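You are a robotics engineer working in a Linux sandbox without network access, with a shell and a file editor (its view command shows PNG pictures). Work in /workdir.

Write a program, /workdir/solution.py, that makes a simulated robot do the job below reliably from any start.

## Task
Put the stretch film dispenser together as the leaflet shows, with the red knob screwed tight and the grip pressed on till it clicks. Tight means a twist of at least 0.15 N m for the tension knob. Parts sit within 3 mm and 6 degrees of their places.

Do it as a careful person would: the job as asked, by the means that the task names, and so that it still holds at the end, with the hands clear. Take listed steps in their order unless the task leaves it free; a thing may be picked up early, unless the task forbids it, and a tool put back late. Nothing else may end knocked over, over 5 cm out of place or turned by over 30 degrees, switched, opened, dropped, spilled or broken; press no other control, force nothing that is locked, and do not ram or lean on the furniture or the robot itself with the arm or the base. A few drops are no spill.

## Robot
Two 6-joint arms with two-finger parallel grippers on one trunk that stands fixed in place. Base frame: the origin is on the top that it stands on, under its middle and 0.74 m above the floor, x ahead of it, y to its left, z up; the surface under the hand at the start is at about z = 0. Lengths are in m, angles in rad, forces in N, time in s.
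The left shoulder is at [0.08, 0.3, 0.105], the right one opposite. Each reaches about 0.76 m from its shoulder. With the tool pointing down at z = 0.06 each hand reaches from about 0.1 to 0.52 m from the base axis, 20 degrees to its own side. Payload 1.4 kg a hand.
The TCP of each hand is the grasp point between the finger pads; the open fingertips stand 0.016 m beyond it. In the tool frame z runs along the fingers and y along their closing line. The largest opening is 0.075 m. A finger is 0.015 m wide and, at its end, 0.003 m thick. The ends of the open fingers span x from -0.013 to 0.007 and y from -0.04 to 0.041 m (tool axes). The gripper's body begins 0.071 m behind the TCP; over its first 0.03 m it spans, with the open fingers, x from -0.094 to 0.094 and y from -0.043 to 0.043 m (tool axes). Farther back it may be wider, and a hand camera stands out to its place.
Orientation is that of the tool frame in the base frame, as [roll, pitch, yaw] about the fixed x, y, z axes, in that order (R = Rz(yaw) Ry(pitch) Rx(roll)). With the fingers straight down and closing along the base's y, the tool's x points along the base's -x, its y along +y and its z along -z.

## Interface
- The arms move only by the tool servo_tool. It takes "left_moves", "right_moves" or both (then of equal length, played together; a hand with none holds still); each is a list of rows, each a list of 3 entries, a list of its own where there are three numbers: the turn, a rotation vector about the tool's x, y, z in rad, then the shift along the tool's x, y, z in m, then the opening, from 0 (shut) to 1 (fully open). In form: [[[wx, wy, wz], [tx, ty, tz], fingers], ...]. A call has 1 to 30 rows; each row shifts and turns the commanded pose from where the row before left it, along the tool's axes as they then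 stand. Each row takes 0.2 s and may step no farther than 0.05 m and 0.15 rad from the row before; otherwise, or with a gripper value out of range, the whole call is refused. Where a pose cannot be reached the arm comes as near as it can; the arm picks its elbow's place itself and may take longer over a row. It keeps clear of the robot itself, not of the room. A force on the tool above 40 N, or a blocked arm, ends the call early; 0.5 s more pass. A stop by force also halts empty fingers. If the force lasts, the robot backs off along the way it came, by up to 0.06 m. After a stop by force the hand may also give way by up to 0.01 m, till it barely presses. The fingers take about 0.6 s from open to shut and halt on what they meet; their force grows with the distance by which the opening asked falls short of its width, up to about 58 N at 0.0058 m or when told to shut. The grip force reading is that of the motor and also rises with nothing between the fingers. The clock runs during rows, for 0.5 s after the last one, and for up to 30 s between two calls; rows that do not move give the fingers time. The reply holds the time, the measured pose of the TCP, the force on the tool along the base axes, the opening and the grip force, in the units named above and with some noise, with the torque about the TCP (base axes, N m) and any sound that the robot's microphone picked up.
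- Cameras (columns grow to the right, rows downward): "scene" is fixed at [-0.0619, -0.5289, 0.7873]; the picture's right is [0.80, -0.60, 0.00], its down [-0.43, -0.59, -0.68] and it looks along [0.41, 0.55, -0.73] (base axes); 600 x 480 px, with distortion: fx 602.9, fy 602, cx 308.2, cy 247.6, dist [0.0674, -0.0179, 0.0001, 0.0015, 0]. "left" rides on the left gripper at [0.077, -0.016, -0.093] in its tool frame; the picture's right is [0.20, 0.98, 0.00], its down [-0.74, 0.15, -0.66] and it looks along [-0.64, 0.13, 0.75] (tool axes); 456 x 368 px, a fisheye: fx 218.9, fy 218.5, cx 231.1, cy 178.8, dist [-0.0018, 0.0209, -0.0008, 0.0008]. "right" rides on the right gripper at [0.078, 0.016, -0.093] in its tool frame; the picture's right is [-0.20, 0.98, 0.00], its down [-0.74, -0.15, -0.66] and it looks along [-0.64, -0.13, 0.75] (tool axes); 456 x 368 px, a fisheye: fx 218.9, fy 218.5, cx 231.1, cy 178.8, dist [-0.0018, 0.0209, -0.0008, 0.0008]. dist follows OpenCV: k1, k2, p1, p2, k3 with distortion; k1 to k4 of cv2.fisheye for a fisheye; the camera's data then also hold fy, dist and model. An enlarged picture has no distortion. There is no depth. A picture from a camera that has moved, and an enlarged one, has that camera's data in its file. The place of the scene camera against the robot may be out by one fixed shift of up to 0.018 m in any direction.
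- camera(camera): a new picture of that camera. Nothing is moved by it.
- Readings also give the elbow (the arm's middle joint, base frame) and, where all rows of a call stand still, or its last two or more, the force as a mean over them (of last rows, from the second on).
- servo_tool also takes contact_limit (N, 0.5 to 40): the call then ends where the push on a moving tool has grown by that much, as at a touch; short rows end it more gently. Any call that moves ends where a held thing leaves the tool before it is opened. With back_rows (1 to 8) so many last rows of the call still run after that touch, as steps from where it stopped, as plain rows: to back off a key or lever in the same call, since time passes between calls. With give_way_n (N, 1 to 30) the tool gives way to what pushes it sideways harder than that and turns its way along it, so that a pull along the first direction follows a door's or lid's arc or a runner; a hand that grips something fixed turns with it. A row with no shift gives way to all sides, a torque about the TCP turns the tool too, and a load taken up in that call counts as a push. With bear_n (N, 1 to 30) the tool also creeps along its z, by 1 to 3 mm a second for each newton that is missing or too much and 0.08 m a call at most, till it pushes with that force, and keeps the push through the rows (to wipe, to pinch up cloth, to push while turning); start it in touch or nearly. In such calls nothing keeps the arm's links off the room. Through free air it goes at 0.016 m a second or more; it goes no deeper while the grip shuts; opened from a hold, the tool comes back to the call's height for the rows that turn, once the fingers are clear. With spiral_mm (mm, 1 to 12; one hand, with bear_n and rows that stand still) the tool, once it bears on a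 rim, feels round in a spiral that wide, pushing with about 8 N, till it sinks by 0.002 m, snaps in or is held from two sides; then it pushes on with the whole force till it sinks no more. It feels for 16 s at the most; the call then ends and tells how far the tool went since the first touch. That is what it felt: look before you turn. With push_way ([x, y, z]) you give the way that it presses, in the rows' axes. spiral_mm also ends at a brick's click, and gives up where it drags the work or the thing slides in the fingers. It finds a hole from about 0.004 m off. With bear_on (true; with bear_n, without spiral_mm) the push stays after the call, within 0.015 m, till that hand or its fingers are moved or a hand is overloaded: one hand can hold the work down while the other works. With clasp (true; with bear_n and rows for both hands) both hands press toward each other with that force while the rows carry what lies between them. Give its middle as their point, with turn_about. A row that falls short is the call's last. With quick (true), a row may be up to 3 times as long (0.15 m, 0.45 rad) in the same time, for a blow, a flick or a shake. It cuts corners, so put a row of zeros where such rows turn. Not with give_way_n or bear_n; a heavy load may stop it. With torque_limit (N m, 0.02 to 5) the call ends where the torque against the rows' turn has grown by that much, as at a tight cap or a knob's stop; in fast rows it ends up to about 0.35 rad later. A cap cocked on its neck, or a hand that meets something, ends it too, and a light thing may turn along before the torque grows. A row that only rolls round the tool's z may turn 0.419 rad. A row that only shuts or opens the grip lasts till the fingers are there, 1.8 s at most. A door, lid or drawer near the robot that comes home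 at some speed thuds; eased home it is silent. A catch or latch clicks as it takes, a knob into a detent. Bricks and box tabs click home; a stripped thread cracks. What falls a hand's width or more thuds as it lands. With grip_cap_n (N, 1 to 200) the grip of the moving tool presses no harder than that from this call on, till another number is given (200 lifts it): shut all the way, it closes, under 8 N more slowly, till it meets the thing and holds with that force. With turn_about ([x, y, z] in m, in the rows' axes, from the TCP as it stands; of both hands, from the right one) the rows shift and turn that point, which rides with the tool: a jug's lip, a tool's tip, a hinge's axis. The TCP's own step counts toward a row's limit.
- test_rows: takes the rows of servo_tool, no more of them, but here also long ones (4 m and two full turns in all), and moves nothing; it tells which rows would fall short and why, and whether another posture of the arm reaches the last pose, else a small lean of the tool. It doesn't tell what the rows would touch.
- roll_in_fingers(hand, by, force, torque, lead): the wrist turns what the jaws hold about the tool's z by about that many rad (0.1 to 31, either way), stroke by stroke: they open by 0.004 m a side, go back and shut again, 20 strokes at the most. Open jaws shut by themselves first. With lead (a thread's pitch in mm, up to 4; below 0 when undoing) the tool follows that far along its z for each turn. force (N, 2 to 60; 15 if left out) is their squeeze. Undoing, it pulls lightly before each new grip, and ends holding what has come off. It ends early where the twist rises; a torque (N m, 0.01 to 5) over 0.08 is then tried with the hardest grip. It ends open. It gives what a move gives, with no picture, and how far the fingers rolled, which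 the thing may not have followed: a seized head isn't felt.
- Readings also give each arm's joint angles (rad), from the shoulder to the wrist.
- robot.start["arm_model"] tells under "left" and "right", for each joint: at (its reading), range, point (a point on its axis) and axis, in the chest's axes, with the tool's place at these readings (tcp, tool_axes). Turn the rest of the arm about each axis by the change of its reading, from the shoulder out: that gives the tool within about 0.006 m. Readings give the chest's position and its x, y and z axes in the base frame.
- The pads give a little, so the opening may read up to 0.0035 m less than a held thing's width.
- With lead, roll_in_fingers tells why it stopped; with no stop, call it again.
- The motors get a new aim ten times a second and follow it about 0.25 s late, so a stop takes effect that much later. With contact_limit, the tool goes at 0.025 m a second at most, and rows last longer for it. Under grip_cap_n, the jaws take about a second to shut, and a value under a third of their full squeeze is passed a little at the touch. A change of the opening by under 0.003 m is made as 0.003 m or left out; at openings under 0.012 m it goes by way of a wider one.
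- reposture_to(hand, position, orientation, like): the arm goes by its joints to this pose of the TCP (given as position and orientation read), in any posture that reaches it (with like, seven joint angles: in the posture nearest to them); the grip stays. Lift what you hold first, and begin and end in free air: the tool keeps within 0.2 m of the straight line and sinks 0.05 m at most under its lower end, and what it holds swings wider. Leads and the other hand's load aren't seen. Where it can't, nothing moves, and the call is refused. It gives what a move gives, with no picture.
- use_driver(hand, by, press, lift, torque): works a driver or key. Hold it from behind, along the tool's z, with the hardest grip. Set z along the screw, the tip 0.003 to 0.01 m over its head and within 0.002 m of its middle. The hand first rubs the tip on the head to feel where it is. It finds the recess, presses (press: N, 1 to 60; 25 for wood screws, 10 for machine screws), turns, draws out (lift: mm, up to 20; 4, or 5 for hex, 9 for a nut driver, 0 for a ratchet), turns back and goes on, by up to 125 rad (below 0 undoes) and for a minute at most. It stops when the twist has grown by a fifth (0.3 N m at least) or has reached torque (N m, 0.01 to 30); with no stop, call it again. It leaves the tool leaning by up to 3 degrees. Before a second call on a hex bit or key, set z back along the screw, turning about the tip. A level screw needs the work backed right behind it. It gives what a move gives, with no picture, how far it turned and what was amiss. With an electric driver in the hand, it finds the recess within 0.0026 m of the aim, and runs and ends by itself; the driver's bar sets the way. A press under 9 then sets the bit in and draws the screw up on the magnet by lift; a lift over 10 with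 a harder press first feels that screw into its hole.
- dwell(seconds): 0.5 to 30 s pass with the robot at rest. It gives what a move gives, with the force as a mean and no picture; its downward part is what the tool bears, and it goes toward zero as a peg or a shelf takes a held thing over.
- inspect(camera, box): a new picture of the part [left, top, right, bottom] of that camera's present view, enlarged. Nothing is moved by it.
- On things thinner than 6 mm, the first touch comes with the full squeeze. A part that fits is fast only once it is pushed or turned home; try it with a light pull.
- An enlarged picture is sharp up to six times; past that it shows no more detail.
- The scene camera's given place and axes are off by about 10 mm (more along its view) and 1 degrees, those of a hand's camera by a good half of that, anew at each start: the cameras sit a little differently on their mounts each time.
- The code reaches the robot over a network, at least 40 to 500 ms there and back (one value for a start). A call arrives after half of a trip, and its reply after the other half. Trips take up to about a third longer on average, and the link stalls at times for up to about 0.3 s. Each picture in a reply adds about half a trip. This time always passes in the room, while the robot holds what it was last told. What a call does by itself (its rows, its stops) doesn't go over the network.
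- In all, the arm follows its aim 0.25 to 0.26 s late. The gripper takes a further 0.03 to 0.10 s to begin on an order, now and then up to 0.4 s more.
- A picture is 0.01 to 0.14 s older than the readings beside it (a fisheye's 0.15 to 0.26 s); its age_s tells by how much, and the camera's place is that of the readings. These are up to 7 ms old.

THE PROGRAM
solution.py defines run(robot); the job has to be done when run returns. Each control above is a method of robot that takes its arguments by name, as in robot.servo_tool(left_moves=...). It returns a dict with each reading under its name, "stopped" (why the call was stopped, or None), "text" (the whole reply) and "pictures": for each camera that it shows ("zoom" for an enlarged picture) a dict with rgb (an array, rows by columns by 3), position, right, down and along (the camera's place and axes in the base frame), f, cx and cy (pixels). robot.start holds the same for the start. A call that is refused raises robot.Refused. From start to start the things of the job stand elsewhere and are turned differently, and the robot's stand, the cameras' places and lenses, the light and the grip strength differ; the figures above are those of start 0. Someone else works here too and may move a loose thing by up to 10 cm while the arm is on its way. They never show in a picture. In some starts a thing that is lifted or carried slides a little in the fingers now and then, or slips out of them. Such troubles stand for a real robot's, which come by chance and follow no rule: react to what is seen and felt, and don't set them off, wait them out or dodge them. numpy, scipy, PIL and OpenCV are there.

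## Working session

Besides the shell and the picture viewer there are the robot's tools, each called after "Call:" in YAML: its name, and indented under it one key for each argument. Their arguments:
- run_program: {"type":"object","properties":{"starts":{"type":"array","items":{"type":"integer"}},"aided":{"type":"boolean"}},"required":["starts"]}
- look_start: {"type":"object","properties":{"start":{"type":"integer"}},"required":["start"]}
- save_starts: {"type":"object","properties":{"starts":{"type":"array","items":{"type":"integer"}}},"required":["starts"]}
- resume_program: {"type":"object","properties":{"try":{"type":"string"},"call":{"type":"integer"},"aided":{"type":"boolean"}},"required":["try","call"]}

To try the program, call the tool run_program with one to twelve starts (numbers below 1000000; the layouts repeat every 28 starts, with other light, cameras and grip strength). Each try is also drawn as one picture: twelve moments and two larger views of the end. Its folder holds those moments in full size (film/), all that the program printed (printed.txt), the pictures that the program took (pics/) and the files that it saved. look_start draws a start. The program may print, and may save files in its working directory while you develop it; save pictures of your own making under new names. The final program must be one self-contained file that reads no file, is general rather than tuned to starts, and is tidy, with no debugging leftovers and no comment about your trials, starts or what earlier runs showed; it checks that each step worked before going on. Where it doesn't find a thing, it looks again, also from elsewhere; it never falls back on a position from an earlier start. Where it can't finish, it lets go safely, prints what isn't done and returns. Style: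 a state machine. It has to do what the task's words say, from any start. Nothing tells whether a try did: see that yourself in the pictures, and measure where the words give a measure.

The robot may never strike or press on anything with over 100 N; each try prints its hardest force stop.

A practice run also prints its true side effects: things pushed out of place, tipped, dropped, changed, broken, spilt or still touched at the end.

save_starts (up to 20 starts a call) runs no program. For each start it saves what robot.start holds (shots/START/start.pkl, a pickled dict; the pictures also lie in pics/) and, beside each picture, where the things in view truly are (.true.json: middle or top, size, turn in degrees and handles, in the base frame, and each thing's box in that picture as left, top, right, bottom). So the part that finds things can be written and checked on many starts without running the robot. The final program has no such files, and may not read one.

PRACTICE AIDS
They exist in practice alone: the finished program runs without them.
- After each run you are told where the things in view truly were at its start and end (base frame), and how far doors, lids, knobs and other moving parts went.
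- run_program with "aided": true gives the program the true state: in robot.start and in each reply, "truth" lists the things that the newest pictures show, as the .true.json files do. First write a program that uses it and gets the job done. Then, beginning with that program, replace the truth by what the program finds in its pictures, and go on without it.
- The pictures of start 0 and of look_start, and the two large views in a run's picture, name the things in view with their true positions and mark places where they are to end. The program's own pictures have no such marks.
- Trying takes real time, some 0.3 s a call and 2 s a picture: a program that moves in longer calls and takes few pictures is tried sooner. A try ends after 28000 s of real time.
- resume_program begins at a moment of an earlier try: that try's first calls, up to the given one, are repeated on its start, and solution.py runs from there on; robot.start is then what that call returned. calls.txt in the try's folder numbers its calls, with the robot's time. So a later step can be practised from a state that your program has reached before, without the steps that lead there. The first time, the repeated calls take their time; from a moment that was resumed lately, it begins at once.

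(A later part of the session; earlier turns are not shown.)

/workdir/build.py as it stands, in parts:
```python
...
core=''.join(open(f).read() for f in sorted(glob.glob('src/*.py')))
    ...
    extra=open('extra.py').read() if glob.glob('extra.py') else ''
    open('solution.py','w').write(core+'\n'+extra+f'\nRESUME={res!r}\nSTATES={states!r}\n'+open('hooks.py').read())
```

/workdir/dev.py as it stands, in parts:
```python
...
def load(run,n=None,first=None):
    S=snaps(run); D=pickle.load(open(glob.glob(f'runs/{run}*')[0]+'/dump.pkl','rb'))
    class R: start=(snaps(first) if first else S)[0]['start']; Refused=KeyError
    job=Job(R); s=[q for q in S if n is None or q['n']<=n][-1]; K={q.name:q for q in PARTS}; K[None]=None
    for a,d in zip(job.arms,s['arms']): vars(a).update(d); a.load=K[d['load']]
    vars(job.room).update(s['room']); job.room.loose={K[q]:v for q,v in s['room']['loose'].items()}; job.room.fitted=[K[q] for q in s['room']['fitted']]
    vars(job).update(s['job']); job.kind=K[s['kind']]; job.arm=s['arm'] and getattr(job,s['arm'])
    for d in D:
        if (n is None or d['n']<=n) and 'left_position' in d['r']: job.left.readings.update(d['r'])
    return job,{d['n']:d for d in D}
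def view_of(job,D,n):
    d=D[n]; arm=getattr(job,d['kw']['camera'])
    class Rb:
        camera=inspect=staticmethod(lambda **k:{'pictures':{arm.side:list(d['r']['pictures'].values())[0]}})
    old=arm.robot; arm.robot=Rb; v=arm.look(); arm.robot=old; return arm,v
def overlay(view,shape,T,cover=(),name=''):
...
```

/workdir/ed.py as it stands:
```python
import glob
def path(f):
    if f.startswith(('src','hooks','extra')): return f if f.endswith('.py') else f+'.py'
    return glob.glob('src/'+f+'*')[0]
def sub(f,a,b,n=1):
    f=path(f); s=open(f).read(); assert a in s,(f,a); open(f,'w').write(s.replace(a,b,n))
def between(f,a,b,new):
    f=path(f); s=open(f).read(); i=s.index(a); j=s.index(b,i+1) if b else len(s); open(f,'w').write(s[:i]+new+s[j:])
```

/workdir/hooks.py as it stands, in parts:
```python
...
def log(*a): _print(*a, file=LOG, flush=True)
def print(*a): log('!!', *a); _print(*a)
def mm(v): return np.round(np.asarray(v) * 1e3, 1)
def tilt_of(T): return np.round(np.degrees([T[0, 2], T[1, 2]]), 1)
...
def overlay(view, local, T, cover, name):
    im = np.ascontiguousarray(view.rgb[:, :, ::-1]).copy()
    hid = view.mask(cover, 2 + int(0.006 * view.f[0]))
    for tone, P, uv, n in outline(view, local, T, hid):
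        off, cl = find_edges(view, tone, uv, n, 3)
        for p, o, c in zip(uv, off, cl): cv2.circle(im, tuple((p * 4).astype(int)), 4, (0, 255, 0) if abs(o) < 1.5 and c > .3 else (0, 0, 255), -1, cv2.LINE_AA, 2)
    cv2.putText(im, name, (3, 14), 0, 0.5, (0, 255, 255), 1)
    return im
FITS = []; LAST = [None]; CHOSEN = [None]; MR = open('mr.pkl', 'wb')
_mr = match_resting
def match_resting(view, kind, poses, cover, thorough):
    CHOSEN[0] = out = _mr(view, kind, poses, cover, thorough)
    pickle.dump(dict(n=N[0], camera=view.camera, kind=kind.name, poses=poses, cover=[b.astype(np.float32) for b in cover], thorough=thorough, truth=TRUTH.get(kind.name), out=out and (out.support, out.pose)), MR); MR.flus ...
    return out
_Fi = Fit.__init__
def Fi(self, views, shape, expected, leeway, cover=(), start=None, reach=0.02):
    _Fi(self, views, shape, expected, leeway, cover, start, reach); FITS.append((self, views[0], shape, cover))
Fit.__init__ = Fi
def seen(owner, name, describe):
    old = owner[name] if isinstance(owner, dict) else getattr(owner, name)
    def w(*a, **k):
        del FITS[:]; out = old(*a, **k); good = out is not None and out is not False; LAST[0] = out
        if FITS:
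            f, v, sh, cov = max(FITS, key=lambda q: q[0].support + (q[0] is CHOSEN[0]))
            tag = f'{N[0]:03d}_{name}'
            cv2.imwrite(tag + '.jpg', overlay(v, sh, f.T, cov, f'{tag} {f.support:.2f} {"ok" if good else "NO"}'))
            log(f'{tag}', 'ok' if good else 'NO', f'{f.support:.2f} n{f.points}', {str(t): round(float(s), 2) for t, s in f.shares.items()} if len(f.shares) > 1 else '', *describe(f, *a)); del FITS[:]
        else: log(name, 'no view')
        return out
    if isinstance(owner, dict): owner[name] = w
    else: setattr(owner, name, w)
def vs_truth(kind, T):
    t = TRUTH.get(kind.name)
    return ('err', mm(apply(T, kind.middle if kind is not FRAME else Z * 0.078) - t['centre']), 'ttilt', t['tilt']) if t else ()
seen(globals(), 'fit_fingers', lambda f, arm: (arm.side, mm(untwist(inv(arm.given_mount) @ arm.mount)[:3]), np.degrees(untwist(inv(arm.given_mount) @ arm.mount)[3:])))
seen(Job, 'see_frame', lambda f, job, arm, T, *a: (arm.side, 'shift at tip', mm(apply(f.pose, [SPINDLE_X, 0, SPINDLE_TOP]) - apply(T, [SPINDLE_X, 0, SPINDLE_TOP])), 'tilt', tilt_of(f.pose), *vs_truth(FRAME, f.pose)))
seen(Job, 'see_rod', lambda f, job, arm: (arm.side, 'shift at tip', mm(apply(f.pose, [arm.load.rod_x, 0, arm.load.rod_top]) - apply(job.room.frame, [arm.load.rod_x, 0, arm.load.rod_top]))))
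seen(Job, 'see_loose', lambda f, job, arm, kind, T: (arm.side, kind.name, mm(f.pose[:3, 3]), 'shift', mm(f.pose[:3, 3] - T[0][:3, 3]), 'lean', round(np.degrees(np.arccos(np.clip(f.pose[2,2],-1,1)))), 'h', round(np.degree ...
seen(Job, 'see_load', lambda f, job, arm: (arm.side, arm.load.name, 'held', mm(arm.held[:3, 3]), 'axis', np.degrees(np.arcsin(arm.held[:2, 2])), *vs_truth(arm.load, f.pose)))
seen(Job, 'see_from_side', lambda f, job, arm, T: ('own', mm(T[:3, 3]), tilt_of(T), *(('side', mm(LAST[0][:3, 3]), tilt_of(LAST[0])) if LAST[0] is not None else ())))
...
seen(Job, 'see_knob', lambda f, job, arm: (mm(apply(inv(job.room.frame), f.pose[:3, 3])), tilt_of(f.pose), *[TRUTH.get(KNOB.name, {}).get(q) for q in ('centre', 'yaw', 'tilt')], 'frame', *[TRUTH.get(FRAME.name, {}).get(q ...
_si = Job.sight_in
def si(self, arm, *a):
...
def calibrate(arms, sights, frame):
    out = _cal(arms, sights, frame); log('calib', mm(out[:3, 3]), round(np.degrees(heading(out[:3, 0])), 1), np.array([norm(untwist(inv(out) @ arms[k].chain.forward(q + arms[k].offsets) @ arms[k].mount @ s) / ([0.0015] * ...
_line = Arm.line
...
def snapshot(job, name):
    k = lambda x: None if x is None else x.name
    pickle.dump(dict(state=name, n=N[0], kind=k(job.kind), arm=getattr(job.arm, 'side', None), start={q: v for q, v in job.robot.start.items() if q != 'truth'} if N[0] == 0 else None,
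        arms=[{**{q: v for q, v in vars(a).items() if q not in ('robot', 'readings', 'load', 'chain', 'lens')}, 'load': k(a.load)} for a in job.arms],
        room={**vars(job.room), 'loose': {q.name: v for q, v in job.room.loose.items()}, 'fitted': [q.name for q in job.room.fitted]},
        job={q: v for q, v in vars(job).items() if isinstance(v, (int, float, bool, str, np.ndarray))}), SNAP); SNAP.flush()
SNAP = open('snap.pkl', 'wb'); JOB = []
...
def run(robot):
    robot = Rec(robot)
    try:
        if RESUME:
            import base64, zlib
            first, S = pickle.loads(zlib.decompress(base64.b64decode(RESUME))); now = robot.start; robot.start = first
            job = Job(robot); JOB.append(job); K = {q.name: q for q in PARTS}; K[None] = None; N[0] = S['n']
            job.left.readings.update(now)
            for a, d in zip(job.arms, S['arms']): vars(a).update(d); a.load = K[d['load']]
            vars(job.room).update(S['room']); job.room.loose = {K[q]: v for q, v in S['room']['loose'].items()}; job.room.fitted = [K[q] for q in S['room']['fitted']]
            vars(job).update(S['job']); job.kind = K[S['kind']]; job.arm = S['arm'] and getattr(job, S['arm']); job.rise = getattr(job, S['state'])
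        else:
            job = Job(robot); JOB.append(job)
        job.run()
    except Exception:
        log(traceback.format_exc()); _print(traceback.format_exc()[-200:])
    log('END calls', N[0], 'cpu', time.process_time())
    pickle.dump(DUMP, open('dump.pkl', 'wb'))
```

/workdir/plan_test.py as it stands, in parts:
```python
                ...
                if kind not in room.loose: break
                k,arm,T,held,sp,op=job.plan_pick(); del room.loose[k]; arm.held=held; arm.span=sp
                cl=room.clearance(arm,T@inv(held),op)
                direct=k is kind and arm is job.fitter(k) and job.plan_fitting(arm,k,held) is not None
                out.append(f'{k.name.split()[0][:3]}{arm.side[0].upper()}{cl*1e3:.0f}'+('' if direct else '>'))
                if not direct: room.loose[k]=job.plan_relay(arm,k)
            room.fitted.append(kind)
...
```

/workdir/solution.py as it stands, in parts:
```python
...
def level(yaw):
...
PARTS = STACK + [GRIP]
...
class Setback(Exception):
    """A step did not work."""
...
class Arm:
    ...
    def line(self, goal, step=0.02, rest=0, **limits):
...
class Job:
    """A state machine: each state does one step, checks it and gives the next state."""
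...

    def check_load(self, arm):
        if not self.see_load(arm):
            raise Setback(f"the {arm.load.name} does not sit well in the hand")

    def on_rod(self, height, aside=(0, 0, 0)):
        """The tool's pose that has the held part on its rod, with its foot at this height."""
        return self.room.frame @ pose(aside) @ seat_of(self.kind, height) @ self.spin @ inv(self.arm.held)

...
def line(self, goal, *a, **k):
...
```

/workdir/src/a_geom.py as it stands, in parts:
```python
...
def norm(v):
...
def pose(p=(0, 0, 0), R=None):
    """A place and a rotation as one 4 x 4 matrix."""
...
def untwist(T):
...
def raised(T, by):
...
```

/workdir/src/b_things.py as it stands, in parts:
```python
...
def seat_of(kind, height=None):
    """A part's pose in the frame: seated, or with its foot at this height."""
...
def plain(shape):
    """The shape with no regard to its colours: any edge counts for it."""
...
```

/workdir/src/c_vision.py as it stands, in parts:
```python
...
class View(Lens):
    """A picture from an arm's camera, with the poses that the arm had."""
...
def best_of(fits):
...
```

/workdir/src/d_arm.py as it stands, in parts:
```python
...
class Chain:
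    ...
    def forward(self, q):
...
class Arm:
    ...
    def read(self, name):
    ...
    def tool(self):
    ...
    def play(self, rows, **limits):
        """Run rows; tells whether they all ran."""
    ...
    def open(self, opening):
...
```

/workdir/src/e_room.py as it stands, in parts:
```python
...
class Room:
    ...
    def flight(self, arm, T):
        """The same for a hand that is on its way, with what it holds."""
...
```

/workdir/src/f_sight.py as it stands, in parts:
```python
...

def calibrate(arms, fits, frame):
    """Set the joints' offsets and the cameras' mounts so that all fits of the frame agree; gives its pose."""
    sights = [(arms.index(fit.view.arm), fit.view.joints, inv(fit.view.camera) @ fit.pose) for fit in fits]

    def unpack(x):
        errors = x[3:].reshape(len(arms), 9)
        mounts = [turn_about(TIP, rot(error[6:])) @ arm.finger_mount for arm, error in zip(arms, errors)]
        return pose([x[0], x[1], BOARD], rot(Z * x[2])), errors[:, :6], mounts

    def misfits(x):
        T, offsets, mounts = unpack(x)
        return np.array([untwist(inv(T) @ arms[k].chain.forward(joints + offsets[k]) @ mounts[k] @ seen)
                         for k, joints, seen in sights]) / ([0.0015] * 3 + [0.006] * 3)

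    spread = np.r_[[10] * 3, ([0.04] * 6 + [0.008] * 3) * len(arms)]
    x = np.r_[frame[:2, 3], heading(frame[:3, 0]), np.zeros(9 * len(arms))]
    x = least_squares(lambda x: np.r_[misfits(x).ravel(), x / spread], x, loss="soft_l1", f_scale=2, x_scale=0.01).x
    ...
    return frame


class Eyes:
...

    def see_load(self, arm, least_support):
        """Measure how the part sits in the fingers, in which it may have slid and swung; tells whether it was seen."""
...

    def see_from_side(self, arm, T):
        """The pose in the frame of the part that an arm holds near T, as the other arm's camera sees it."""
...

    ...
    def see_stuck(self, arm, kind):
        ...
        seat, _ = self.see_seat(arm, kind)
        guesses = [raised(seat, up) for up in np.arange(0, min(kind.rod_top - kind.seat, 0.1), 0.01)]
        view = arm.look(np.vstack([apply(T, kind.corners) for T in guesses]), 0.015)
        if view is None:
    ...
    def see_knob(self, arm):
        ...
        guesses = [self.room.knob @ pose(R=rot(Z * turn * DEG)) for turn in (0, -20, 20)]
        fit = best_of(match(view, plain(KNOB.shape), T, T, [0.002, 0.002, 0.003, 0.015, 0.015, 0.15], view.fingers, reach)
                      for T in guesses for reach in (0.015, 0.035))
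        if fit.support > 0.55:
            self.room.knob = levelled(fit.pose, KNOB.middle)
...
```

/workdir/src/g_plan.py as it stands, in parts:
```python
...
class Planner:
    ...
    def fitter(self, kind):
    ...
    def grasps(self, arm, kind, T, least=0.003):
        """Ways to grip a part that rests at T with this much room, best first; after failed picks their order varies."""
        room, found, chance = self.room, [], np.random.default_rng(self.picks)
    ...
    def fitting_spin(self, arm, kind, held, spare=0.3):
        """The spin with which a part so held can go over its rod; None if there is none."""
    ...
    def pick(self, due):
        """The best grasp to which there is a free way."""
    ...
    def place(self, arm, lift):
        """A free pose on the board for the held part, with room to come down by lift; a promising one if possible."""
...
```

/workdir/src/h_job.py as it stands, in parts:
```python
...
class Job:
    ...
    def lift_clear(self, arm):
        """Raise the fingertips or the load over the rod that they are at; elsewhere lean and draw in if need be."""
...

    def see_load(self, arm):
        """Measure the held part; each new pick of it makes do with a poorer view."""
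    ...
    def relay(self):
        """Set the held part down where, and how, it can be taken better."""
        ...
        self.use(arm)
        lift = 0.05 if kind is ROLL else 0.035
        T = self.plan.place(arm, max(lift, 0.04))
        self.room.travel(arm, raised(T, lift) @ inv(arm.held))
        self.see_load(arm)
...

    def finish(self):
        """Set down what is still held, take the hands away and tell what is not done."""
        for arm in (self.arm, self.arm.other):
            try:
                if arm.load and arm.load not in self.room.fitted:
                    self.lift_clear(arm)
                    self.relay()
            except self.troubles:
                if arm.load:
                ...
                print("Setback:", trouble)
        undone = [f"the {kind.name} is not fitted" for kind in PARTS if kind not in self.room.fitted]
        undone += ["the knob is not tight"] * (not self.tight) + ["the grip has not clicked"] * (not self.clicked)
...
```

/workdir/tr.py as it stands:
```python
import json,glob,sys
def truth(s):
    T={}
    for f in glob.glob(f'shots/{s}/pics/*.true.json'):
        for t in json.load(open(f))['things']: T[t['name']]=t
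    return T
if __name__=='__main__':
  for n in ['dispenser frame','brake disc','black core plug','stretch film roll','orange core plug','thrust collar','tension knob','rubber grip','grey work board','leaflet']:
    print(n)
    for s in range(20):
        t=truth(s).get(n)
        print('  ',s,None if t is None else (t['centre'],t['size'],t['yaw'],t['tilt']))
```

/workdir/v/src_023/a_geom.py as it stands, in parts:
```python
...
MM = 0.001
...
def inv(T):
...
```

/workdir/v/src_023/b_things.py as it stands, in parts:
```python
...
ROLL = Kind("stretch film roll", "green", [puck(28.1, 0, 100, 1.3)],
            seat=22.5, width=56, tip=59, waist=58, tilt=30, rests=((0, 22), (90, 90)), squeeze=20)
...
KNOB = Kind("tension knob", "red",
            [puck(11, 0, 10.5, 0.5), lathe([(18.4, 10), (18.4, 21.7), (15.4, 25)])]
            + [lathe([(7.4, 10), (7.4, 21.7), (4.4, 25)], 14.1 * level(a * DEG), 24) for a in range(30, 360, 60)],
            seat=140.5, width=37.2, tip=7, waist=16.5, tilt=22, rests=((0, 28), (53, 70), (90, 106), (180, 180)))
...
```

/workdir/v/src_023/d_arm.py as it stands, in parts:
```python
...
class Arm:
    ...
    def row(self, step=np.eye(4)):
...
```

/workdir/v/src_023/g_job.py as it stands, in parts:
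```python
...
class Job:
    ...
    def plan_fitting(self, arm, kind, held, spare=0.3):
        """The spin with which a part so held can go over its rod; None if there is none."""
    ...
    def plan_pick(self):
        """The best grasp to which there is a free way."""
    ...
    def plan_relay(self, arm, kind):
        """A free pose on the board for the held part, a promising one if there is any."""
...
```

```bash
cd /workdir && cat > /tmp/r3.py <<'EOF'
from ed import *
sub('f_sight','''        fit = best_of(match(view, plain(KNOB.shape), T, T, [0.002, 0.002, 0.003, 0.015, 0.015, 0.15], view.fingers, reach)
                      for T in guesses for reach in (0.015, 0.035))
''','''        leeway = [0.002, 0.002, 0.003, 0.015, 0.015, 0.15]
        fit = best_of(match(view, plain(KNOB.shape), T, T, leeway, view.fingers, reach)
                      for T in guesses for reach in (0.015, 0.035))
''')
sub('g_plan','"""Ways to grip a part that rests at T with this much room, best first; after failed picks their order varies."""','"""Ways to grip a part that rests at T with this much room, best first; failed picks stir their order."""')
sub('f_sight','''        guesses = [raised(seat, up) for up in np.arange(0, min(kind.rod_top - kind.seat, 0.1), 0.01)]
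''','''        known = self.room.loose.get(kind)
        guesses = [raised(seat, up * MM) for up in (0, 8, 16, 24, 32)] if known is None else [known]
''')
sub('h_job','''        lift = 0.05 if kind is ROLL else 0.035
        T = self.plan.place(arm, max(lift, 0.04))
''','''        lift = 0.05 if kind is ROLL else 0.04
        T = self.plan.place(arm, lift)
''')
between('h_job','    def finish(self):','        undone = [','''    def finish(self):
        """Set down what is still held, take the hands away and tell what is not done."""
        for step, arm in product((self.put_away, self.let_go, self.park), (self.arm, self.arm.other)):
            try:
                step(arm)
            except self.troubles as trouble:
                print("Setback:", trouble)
''')
sub('h_job','''    def see_load(self, arm):''','''    def put_away(self, arm):
        """Set a part that is still held down in a free place."""
        if arm.load and arm.load not in self.room.fitted:
            self.lift_clear(arm)
            self.relay()

    def let_go(self, arm):
        """Free the hand; a part that is still held is first lowered till it touches something."""
        if arm.load and arm.load not in self.room.fitted:
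            arm.play([arm.row(pose(arm.tool[2, :3] * -0.01))] * 25, contact_limit=6)
        arm.open(arm.opening)
        if self.room.flight(arm, arm.tool) < 0.015:
            self.lift_clear(arm)

    def see_load(self, arm):''')
# hooks
sub('hooks','im = np.ascontiguousarray(view.rgb[:, :, ::-1]).copy()','im = np.ascontiguousarray(view.rgb[:, :, ::-1]).copy()')
between('hooks','FITS = []','def vs_truth','''FITS = []; LAST = [None]; CHOSEN = [None]; MR = open('mr.pkl', 'wb')
_Vi = View.__init__
def Vi(self, data, arm): _Vi(self, data, arm); self.rgb = data['rgb']
View.__init__ = Vi
_mr = match_resting
def match_resting(view, kind, poses, cover, thorough):
    CHOSEN[0] = out = _mr(view, kind, poses, cover, thorough)
    pickle.dump(dict(n=N[0], camera=view.camera, kind=kind.name, poses=poses, cover=[b.astype(np.float32) for b in cover], thorough=thorough, truth=TRUTH.get(kind.name), out=out and (out.support, out.pose)), MR); MR.flush()
    return out
_fo = fit_outline
def fit_outline(view, shape, expected, leeway, cover, start, reach):
    f = _fo(view, shape, expected, leeway, cover, start, reach); FITS.append([f, f.pose, shape, cover]); return f
_ma = match
def match(*a, **k):
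    f = _ma(*a, **k); FITS[-1][0] = f; return f
def seen(owner, name, describe):
    old = owner[name] if isinstance(owner, dict) else getattr(owner, name)
    def w(*a, **k):
        del FITS[:]; out = old(*a, **k); good = out is not None and out is not False; LAST[0] = out
        if FITS:
            f, T, sh, cov = max(FITS, key=lambda q: q[0].support + (q[0] is CHOSEN[0]))
            tag = f'{N[0]:03d}_{name}'
            cv2.imwrite(tag + '.jpg', overlay(f.view, sh, T, cov, f'{tag} {f.support:.2f} {"ok" if good else "NO"}'))
            log(f'{tag}', 'ok' if good else 'NO', f'{f.support:.2f} n{f.points}', *describe(f, *a)); del FITS[:]
        else: log(name, 'no view')
        return out
    if isinstance(owner, dict): owner[name] = w
    else: setattr(owner, name, w)
''')
s=open('hooks.py').read()
s=s.replace("'fit_fingers'","'see_fingers'").replace("seen(Job,","seen(Eyes,").replace("lambda f, job, arm: (arm.side, arm.load.name, 'held'","lambda f, job, arm, *a: (arm.side, arm.load.name, 'held'")
s=s.replace("Job.sight_in","Eyes.line_up")
s=s.replace("seen(Eyes, 'see_knob'","seen(Eyes, 'see_stuck', lambda f, job, arm, kind: (arm.side, kind.name, mm((inv(job.room.frame @ seat_of(kind)) @ f.pose)[:3, 3]), tilt_of(f.pose), *vs_truth(kind, f.pose)))\nseen(Eyes, 'see_knob'")
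s=s.replace("np.array([norm(untwist(inv(out) @ arms[k].chain.forward(q + arms[k].offsets) @ arms[k].mount @ s) / ([0.0015] * 3 + [0.006] * 3)) for k, q, s in sights])","np.array([norm(untwist(inv(out) @ f.view.arm.chain.forward(f.view.joints + f.view.arm.offsets) @ f.view.arm.mount @ inv(f.view.camera) @ f.pose) / ([0.0015] * 3 + [0.006] * 3)) for f in sights])")
s=s.replace("for q, v in job.robot.start.items()","for q, v in job.left.robot.start.items()").replace("('robot', 'readings', 'load', 'chain', 'lens')","('robot', 'readings', 'load', 'chain', 'lens', 'other')")
s=s.replace("if isinstance(v, (int, float, bool, str, np.ndarray))}), SNAP)","if isinstance(v, (int, float, bool, str, np.ndarray))}, picks=job.plan.picks, thorough=job.eyes.thorough), SNAP)")
s=s.replace("job.rise = getattr(job, S['state'])","job.rise = getattr(job, S['state']); job.plan.picks = S['picks']; job.eyes.thorough = S['thorough']")
open('hooks.py','w').write(s)
s=open('dev.py').read()
s=s.replace("job.arm=s['arm'] and getattr(job,s['arm'])","job.arm=s['arm'] and getattr(job,s['arm']); job.plan.picks=s.get('picks',0); job.eyes.thorough=s.get('thorough',False)")
s=s.replace("arm.robot=old; return arm,v","arm.robot=old; v.rgb=list(d['r']['pictures'].values())[0]['rgb']; return arm,v")
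open('dev.py','w').write(s)
s=open('plan_test.py').read()
s=s.replace("job.plan_pick(); del room.loose[k]; arm.held=held; arm.span=sp","job.plan.pick(kind); job.plan.picks=0; del room.loose[k]; arm.held=held; arm.span=sp").replace("job.fitter(k) and job.plan_fitting(","job.plan.fitter(k) and job.plan.fitting_spin(").replace("if not direct: room.loose[k]=job.plan_relay(arm,k)","if not direct: arm.load=k; room.loose[k]=job.plan.place(arm,.04); arm.load=None")
open('plan_test.py','w').write(s)
EOF
python3 - <<'EOF'
import sys; sys.path.insert(0,'/workdir'); exec(open('/tmp/r3.py').read())
EOF
cat > lint.py <<'EOF'
"""poor man's lint of the final build: undefined/unused names, long lines"""
import ast,builtins,re,collections
from build import core
t=ast.parse(core)
words=collections.Counter(re.findall(r'\w+',re.sub(r'""".*?"""|#[^\n]*','',core,flags=re.S)))
top=set()
for n in t.body:
    if isinstance(n,(ast.FunctionDef,ast.ClassDef)): top.add(n.name)
    elif isinstance(n,(ast.Import,ast.ImportFrom)): top|={(a.asname or a.name) for a in n.names}
    else: top|={x.id for x in ast.walk(n) if isinstance(x,ast.Name) and isinstance(x.ctx,ast.Store)}
for w in top:
    if words[w]<2: print('unused top',w)
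def funcs(n):
    for c in n.body:
        if isinstance(c,ast.FunctionDef): yield c
        elif isinstance(c,ast.ClassDef): yield from funcs(c)
for f in funcs(t):
    if words[f.name]<2 and f.name not in('__init__',): print('unused func',f.name)
    st={x.id for x in ast.walk(f) if isinstance(x,ast.Name) and isinstance(x.ctx,ast.Store)}|{x.arg for x in ast.walk(f) if isinstance(x,ast.arg)}|{x.name for x in ast.walk(f) if isinstance(x,(ast.FunctionDef,ast.ExceptHandler)) and x is not f and x.name}
    ld={x.id for x in ast.walk(f) if isinstance(x,ast.Name) and isinstance(x.ctx,ast.Load)}
    for w in ld-st-top-set(dir(builtins)): print('undefined',f.name,w)
    for w in st-ld-{'_'}: print('unused local',f.name,w)
    for w in st&top: print('shadows',f.name,w)
sa={x.attr for x in ast.walk(t) if isinstance(x,ast.Attribute) and isinstance(x.ctx,ast.Store)}
la={x.attr for x in ast.walk(t) if isinstance(x,ast.Attribute) and isinstance(x.ctx,ast.Load)}
for w in sa-la: print('attr never read',w)
meth={f.name for f in funcs(t)}
print('foreign attrs:',' '.join(sorted(la-sa-meth)))
for i,l in enumerate(core.split('\n')):
    if len(l)>120: print('long',i+1,l[:60])
print(len(core.split('\n')),'lines')
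EOF
python3 lint.py; python3 build.py; python3 plan_test.py 0 5 8 11 16 2>&1 | tail
```

```text
shadows ranked _
shadows swing a
shadows twist x
shadows wrap a
shadows angle_about a
shadows lathe z
shadows lathe a
shadows box x
shadows box z
shadows puck radius
shadows puck low
shadows puck high
shadows bodies_of _
shadows plain _
shadows frame_shape radius
shadows frame_shape top
shadows frame_shape low
shadows frame_shape high
shadows finger_shape x
shadows finger_shape z
shadows finger_points x
shadows finger_points z
shadows project x
shadows outline _
shadows outline a
shadows find_edges a
shadows fit_outline x
shadows inverse a
shadows arc a
shadows play _
shadows follow a
shadows retrace a
shadows wiggle radius
shadows wiggle a
shadows come_down _
shadows look low
shadows look high
shadows distance x
shadows distance low
shadows distance high
shadows gap z
shadows route a
shadows on_level z
shadows lay_plate x
shadows match_resting _
shadows calibrate x
unused local see_load self
shadows line_up a
shadows see_stuck _
shadows see_stuck high
shadows pick _
shadows place x
shadows run _
shadows lift_clear low
shadows aim_at _
shadows enter radius
shadows thread top
shadows press _
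foreign attrs: BORDER_REPLICATE CHAIN_APPROX_NONE GaussianBlur INTER_LINEAR JOINTS MORPH_OPEN RETR_EXTERNAL Refused Rodrigues T TM_CCORR _replace abs all any append arange arccos arctan2 argmax argwhere array as_matrix as_rotvec asarray astype c_ clip concatenate contourArea convexHull cos cov cross cumsum default_rng diag diff dilate dot drawContours dwell eigh exp eye fillConvexPoly findContours float32 from_euler from_matrix full get hypot index inspect int32 interp items join linalg linspace log matchTemplate max maximum mean median min minimum morphologyEx normal ones outer pad percentile pi pop r_ random ravel remap remove reshape roll round searchsorted servo_tool sign sin solve sort sqrt square start sum support uint8 undistortPoints unravel_index update view vstack where x zeros zeros_like
1869 lines
0 0.115 braL16 blaL16 strL84 oraR18> oraL68 thrL9 tenR24> tenL25 rubR47 11s
5 0.115 braL21 blaL33 thrR19> strL69 oraR26> oraL26 thrL49 tenR16> tenL25 rubR82 12s
8 0.215 braL32 blaL4 strL101 oraL18 thrL17 tenR22> tenL42 rubR47 5s
11 0.065 braL35 blaL15 thrR3> strL88 oraR16> oraL24 thrL33 tenR45> tenL55 rubR22> rubR75 11s
16 0.065 braL18 blaL19 strL98 oraR28> oraL33 thrL15 tenR15> tenL55 rubR82 11s
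```

```bash
cd /workdir && cat > /tmp/r4.py <<'EOF'
from ed import *
import textwrap
s=open('src/f_sight.py').read()
i=s.index('    def see_load('); j=s.index('    def see_from_side(')
body=textwrap.dedent(s[i:j]).replace('def see_load(self, arm, least_support):','def see_load(arm, least_support=0.58):')
s=s[:i]+s[j:]
s=s.replace('def calibrate(',body+'\ndef calibrate(')
open('src/f_sight.py','w').write(s)
between('h_job','    def see_load(self, arm):','    def on_rod','''    def check_load(self, arm):
        """Measure the held part; each new pick of it makes do with a poorer view."""
        if not see_load(arm, max(0.35, 0.62 - 0.04 * self.plan.picks)):
            raise Setback(f"the {arm.load.name} does not sit well in the hand")

''')
sub('h_job','self.see_load(arm)','see_load(arm)')
sub('hooks',"seen(Eyes, 'see_load', lambda f, job, arm, *a:","seen(globals(), 'see_load', lambda f, arm, *a:")
sub('lint.py' if 0 else 'hooks','xxxx','xxxx') if 0 else None
s=open('lint.py').read().replace("    for w in st&top: print('shadows',f.name,w)\n","    for w in st&{n.name for n in t.body if isinstance(n,(ast.FunctionDef,ast.ClassDef))}: print('shadows',f.name,w)\n").replace("print('foreign attrs:'","0 and print('foreign attrs:'")
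open('lint.py','w').write(s)
EOF
python3 - <<'EOF'
import sys; sys.path.insert(0,'/workdir'); exec(open('/tmp/r4.py').read())
EOF
cat > extra.py <<'EOF'
_enter = Job.enter; DROPPED = set()
def enter(self, mouth, depth):
    arm, kind = self.arm, self.kind
    rng = np.random.default_rng(int(abs(self.room.frame[0, 3]) * 1e7) + PARTS.index(kind))
    if kind is ROLL and mouth < kind.rod_top and kind not in DROPPED:
        arm.line(self.on_rod(mouth + rng.uniform(.004, .03), level(rng.uniform(0, 6.3)) * rng.uniform(.007, .011)), .005, rest=2)
    else:
        _enter(self, mouth, depth)
        if kind in DROPPED or kind is ROLL: return
    DROPPED.add(kind); log('   DROP', kind.name); arm.open(kind.opening)
    raise Setback('forced drop')
Job.enter = enter
def grip_knob(self):
    self.tight = True; self.lift_clear(self.left); return self.choose
Job.grip_knob = grip_knob
EOF
cp extra.py v/extra_roddrop.py; python3 lint.py; python3 build.py; grep -n "STATES=" solution.py
```

```text
1867 lines
1885:STATES=['rise', 'learn_fingers', 'find_frame', 'learn_arms', 'survey', 'choose', 'pick', 'relay', 'bring', 'thread', 'check_seat', 'start_knob', 'reach_knob', 'grip_knob', 'turn_knob', 'press', 'recover', 'finish']
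```

Call:
run_program:
  starts: [57,58,61,64]
  aided: true

```text
start 57: the program ran to its end; ended at 1160 s after 554 calls; force stops 2, the hardest at 47 N; side effects: none; picture: runs/024_start57/film.png
truly, at the start (base frame, m): brake disc middle [0.448, 0.207, 0.017], turned -178.0 degrees; black core plug middle [0.381, 0.43, 0.026], turned -124.0 degrees; stretch film roll middle [0.425, 0.32, 0.062], turned 7.0 degrees; orange core plug middle [0.459, -0.227, 0.027], turned 0.0 degrees; thrust collar middle [0.461, -0.022, 0.017], turned -99.0 degrees; tension knob middle [0.295, -0.28, 0.025], turned 61.0 degrees; rubber grip middle [0.445, -0.493, 0.017], turned -94.0 degrees; orange t-shirt middle [0.602, -0.355, 0.04], its own corners (two of the hem, then the upper outer ends) [[0.558, -0.361, 0.006], [0.603, -0.363, 0.005], [0.657, -0.433, 0.005], [0.589, -0.245, 0.005]], the middle of its top edge [0.649, -0.34, 0.006], 19% lying open; white clothes tub middle [0.604, -0.348, 0.038], turned -90.0 degrees; grey work board middle [0.325, 0.05, 0.009], turned -90.0 degrees; bundle of card pads middle [0.606, 0.57, 0.014], turned -87.0 degrees; dispenser frame middle [0.325, 0.115, 0.09], turned -180.0 degrees; leaflet middle [0.599, 0.08, 0.133], turned -90.0 degrees
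truly, at the end (base frame, m): brake disc middle [0.299, 0.346, 0.024], turned -98.0 degrees; black core plug middle [0.299, 0.346, 0.042], turned -98.0 degrees; stretch film roll middle [0.3, 0.346, 0.085], turned 79.0 degrees; orange core plug middle [0.299, 0.346, 0.129], turned 138.0 degrees; thrust collar middle [0.299, 0.346, 0.148], turned -41.0 degrees; tension knob middle [0.299, 0.346, 0.173], turned 129.0 degrees; rubber grip middle [0.445, -0.493, 0.017], turned -94.0 degrees; dispenser frame middle [0.304, 0.304, 0.09], turned -84.0 degrees; orange t-shirt middle [0.602, -0.355, 0.04], its own corners (two of the hem, then the upper outer ends) [[0.558, -0.361, 0.006], [0.603, -0.363, 0.005], [0.657, -0.433, 0.005], [0.589, -0.245, 0.005]], the middle of its top edge [0.649, -0.34, 0.006], 19% lying open; white clothes tub middle [0.604, -0.348, 0.038], turned -90.0 degrees; grey work board middle [0.325, 0.05, 0.009], turned -90.0 degrees; bundle of card pads middle [0.606, 0.57, 0.014], turned -87.0 degrees
Setback: forced drop
Setback: forced drop
Setback: forced drop
Setback: the stretch film roll was not seen where it had been
Setback: the stretch film roll was not seen where it had been
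Setback: the stretch film roll was not seen where it had been
Setback: the stretch film roll was not seen where it had been
Setback: the stretch film roll was not seen where it had been
Setback: the stretch film roll was not seen where it had been
Setback: the stretch film roll was not seen where it had been
Setback: the stretch film roll was not seen where it had been
Setback: the stretch film roll was not seen where it had been
Setback: the stretch film roll was not seen where it had been
Setback: the stretch film roll was not seen where it had been
Setback: the orange core plug was not seen where it had been
Setback: forced drop
Setback: the thrust collar is not in the hand
Setback: forced drop
Setback: forced drop
Setback: the rod for the tension knob is not seen
Setback: the left arm was stopped on its way
Setback: the left arm was stopped on its way
Not done: the tension knob is not fitted; the rubber grip is not fitted; the knob is not tight; the grip has not clicked

start 58: the program ran to its end; ended at 807 s after 474 calls; force stops 0; side effects: none; picture: runs/024_start58/film.png
truly, at the start (base frame, m): brake disc middle [0.305, 0.25, 0.017], turned -90.0 degrees; black core plug middle [0.325, 0.35, 0.026], turned -90.0 degrees; stretch film roll middle [0.407, 0.324, 0.062], turned 111.0 degrees; orange core plug middle [0.429, -0.313, 0.027], turned 120.0 degrees; thrust collar middle [0.444, 0.025, 0.017], turned 176.0 degrees; tension knob middle [0.337, -0.356, 0.025], turned -52.0 degrees; rubber grip middle [0.33, -0.197, 0.029], turned -37.0 degrees; dispenser frame middle [0.325, 0.115, 0.09], turned -180.0 degrees; orange t-shirt middle [0.597, -0.347, 0.04], its own corners (two of the hem, then the upper outer ends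) [[0.553, -0.354, 0.006], [0.598, -0.355, 0.005], [0.652, -0.425, 0.005], [0.584, -0.237, 0.005]], the middle of its top edge [0.644, -0.332, 0.006], 19% lying open; white clothes tub middle [0.599, -0.34, 0.038], turned -90.0 degrees; grey work board middle [0.325, 0.05, 0.009], turned -90.0 degrees; leaflet middle [0.599, 0.08, 0.133], turned -90.0 degrees; bundle of card pads middle [0.606, 0.57, 0.014], turned -87.0 degrees
truly, at the end (base frame, m): brake disc middle [0.367, 0.115, 0.024], turned -101.0 degrees; black core plug middle [0.366, 0.115, 0.042], turned -111.0 degrees; stretch film roll middle [0.356, 0.119, 0.105], turned 87.0 degrees; orange core plug middle [0.429, -0.313, 0.027], turned 120.0 degrees; thrust collar middle [0.444, 0.025, 0.017], turned 176.0 degrees; tension knob middle [0.337, -0.356, 0.025], turned -52.0 degrees; rubber grip middle [0.33, -0.197, 0.029], turned -37.0 degrees; dispenser frame middle [0.325, 0.115, 0.09], turned -180.0 degrees; orange t-shirt middle [0.597, -0.347, 0.04], its own corners (two of the hem, then the upper outer ends) [[0.553, -0.354, 0.006], [0.598, -0.355, 0.005], [0.652, -0.425, 0.005], [0.584, -0.237, 0.005]], the middle of its top edge [0.644, -0.332, 0.006], 19% lying open; white clothes tub middle [0.599, -0.34, 0.038], turned -90.0 degrees; grey work board middle [0.325, 0.05, 0.009], turned -90.0 degrees; bundle of card pads middle [0.606, 0.57, 0.014], turned -87.0 degrees
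Setback: forced drop
Setback: forced drop
Setback: forced drop
Setback: the stretch film roll was not seen where it had been
Setback: the stretch film roll was not seen where it had been
Setback: the stretch film roll was not seen where it had been
Setback: the stretch film roll was not seen where it had been
Setback: the stretch film roll was not seen where it had been
Setback: the stretch film roll was not seen where it had been
Setback: the stretch film roll was not seen where it had been
Setback: the stretch film roll was not seen where it had been
Setback: the stretch film roll was not seen where it had been
Setback: the stretch film roll was not seen where it had been
Setback: the stretch film roll was not seen where it had been
Setback: the stretch film roll was not seen where it had been
Setback: the stretch film roll was not seen where it had been
Setback: the stretch film roll was not seen where it had been
Setback: the stretch film roll was not seen where it had been
Setback: the stretch film roll was not seen where it had been
Setback: the stretch film roll was not seen where it had been
Setback: the stretch film roll was not seen where it had been
Not done: the stretch film roll is not fitted; the orange core plug is not fitted; the thrust collar is not fitted; the tension knob is not fitted; the rubber grip is not fitted; the knob is not tight; the grip has not clicked

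start 61: the program ran to its end; ended at 581 s after 330 calls; force stops 0; side effects: none; picture: runs/024_start61/film.png
truly, at the start (base frame, m): brake disc middle [0.443, -0.049, 0.017], turned -60.0 degrees; black core plug middle [0.369, 0.392, 0.026], turned -171.0 degrees; stretch film roll middle [0.44, 0.288, 0.062], turned 167.0 degrees; orange core plug middle [0.421, -0.285, 0.027], turned -78.0 degrees; thrust collar middle [0.355, 0.018, 0.017], turned -39.0 degrees; tension knob middle [0.453, -0.206, 0.025], turned 154.0 degrees; rubber grip middle [0.3, -0.328, 0.029], turned -45.0 degrees; dispenser frame middle [0.325, 0.115, 0.09], turned -180.0 degrees; orange t-shirt middle [0.597, -0.347, 0.04], its own corners (two of the hem, then the upper outer ends) [[0.553, -0.354, 0.006], [0.598, -0.355, 0.005], [0.652, -0.425, 0.005], [0.584, -0.237, 0.005]], the middle of its top edge [0.644, -0.332, 0.006], 19% lying open; white clothes tub middle [0.599, -0.34, 0.038], turned -90.0 degrees; grey work board middle [0.325, 0.05, 0.009], turned -90.0 degrees; leaflet middle [0.599, 0.08, 0.133], turned -90.0 degrees; bundle of card pads middle [0.606, 0.57, 0.014], turned -87.0 degrees
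truly, at the end (base frame, m): black core plug middle [0.367, 0.115, 0.043], turned 141.0 degrees; stretch film roll middle [0.44, 0.288, 0.062], turned 167.0 degrees; orange core plug middle [0.387, -0.022, 0.027], turned -67.0 degrees; thrust collar middle [0.267, -0.022, 0.017], turned -18.0 degrees; tension knob middle [0.267, -0.14, 0.025], turned -140.0 degrees; rubber grip middle [0.308, -0.32, 0.029], turned 42.0 degrees; dispenser frame middle [0.325, 0.115, 0.09], turned 180.0 degrees; orange t-shirt middle [0.597, -0.347, 0.04], its own corners (two of the hem, then the upper outer ends) [[0.553, -0.354, 0.006], [0.598, -0.355, 0.005], [0.652, -0.425, 0.005], [0.584, -0.237, 0.005]], the middle of its top edge [0.644, -0.332, 0.006], 19% lying open; white clothes tub middle [0.599, -0.34, 0.038], turned -90.0 degrees; grey work board middle [0.325, 0.05, 0.009], turned -90.0 degrees; bundle of card pads middle [0.606, 0.57, 0.014], turned -87.0 degrees
Setback: forced drop
Setback: the brake disc was not seen where it had been
Setback: there is too little room round the brake disc
Setback: the brake disc was not seen where it had been
Setback: forced drop
Setback: the black core plug was not seen where it had been
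Setback: the black core plug was not seen where it had been
Setback: the black core plug was not seen where it had been
Setback: the black core plug was not seen where it had been
Setback: the black core plug cannot be gripped where it is
Setback: the black core plug cannot be gripped where it is
Setback: the black core plug cannot be gripped where it is
Setback: the black core plug cannot be gripped where it is
Setback: the black core plug cannot be gripped where it is
Setback: the black core plug cannot be gripped where it is
Setback: the black core plug cannot be gripped where it is
Setback: the black core plug cannot be gripped where it is
Setback: the black core plug cannot be gripped where it is
Setback: the black core plug cannot be gripped where it is
Setback: the black core plug cannot be gripped where it is
Setback: the black core plug cannot be gripped where it is
Not done: the black core plug is not fitted; the stretch film roll is not fitted; the orange core plug is not fitted; the thrust collar is not fitted; the tension knob is not fitted; the rubber grip is not fitted; the knob is not tight; the grip has not clicked

start 64: the program ran to its end; ended at 1346 s after 629 calls; force stops 0; side effects: none; picture: runs/024_start64/film.png
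truly, at the start (base frame, m): brake disc middle [0.413, 0.074, 0.017], turned 141.0 degrees; black core plug middle [0.388, 0.493, 0.026], turned -75.0 degrees; stretch film roll middle [0.369, 0.415, 0.062], turned 180.0 degrees; orange core plug middle [0.446, -0.097, 0.027], turned -105.0 degrees; thrust collar middle [0.45, -0.022, 0.017], turned 115.0 degrees; tension knob middle [0.393, -0.265, 0.025], turned 89.0 degrees; rubber grip middle [0.303, -0.253, 0.029], turned -1.0 degrees; orange t-shirt middle [0.597, -0.247, 0.04], its own corners (two of the hem, then the upper outer ends) [[0.553, -0.254, 0.006], [0.598, -0.255, 0.005], [0.652, -0.325, 0.005], [0.584, -0.137, 0.005]], the middle of its top edge [0.644, -0.232, 0.006], 19% lying open; white clothes tub middle [0.599, -0.24, 0.038], turned -90.0 degrees; dispenser frame middle [0.325, 0.215, 0.09], turned -180.0 degrees; grey work board middle [0.325, 0.15, 0.009], turned -90.0 degrees; bundle of card pads middle [0.606, 0.67, 0.014], turned -87.0 degrees
truly, at the end (base frame, m): black core plug middle [0.367, 0.215, 0.043], turned -35.0 degrees; stretch film roll middle [0.369, 0.415, 0.062], turned 180.0 degrees; orange core plug middle [0.446, -0.097, 0.027], turned -105.0 degrees; thrust collar middle [0.45, -0.022, 0.017], turned 115.0 degrees; tension knob middle [0.265, 0.08, 0.025], turned -179.0 degrees; rubber grip middle [0.304, -0.242, 0.029], turned 86.0 degrees; dispenser frame middle [0.325, 0.215, 0.09], turned 180.0 degrees; grey work board middle [0.325, 0.15, 0.009], turned -90.0 degrees; leaflet middle [0.599, 0.18, 0.133], turned -90.0 degrees; orange t-shirt middle [0.597, -0.247, 0.04], its own corners (two of the hem, then the upper outer ends) [[0.553, -0.254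, 0.006], [0.598, -0.255, 0.005], [0.652, -0.325, 0.005], [0.584, -0.137, 0.005]], the middle of its top edge [0.644, -0.232, 0.006], 19% lying open; white clothes tub middle [0.599, -0.24, 0.038], turned -90.0 degrees
Setback: forced drop
Setback: forced drop
Setback: the black core plug was not seen where it had been
Setback: the black core plug was not seen where it had been
Setback: the black core plug was not seen where it had been
Setback: the black core plug was not seen where it had been
Setback: the black core plug was not seen where it had been
Setback: the black core plug was not seen where it had been
Setback: the black core plug was not seen where it had been
Setback: the black core plug was not seen where it had been
Setback: the black core plug was not seen where it had been
Setback: the black core plug was not seen where it had been
Setback: the black core plug was not seen where it had been
Setback: the black core plug was not seen where it had been
Setback: the black core plug was not seen where it had been
Setback: the black core plug was not seen where it had been
Setback: the black core plug was not seen where it had been
Setback: the black core plug was not seen where it had been
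Setback: the black core plug was not seen where it had been
Setback: the black core plug was not seen where it had been
Setback: the black core plug was not seen where it had been
Not done: the black core plug is not fitted; the stretch film roll is not fitted; the orange core plug is not fitted; the thrust collar is not fitted; the tension knob is not fitted; the rubber grip is not fitted; the knob is not tight; the grip has not clicked
```

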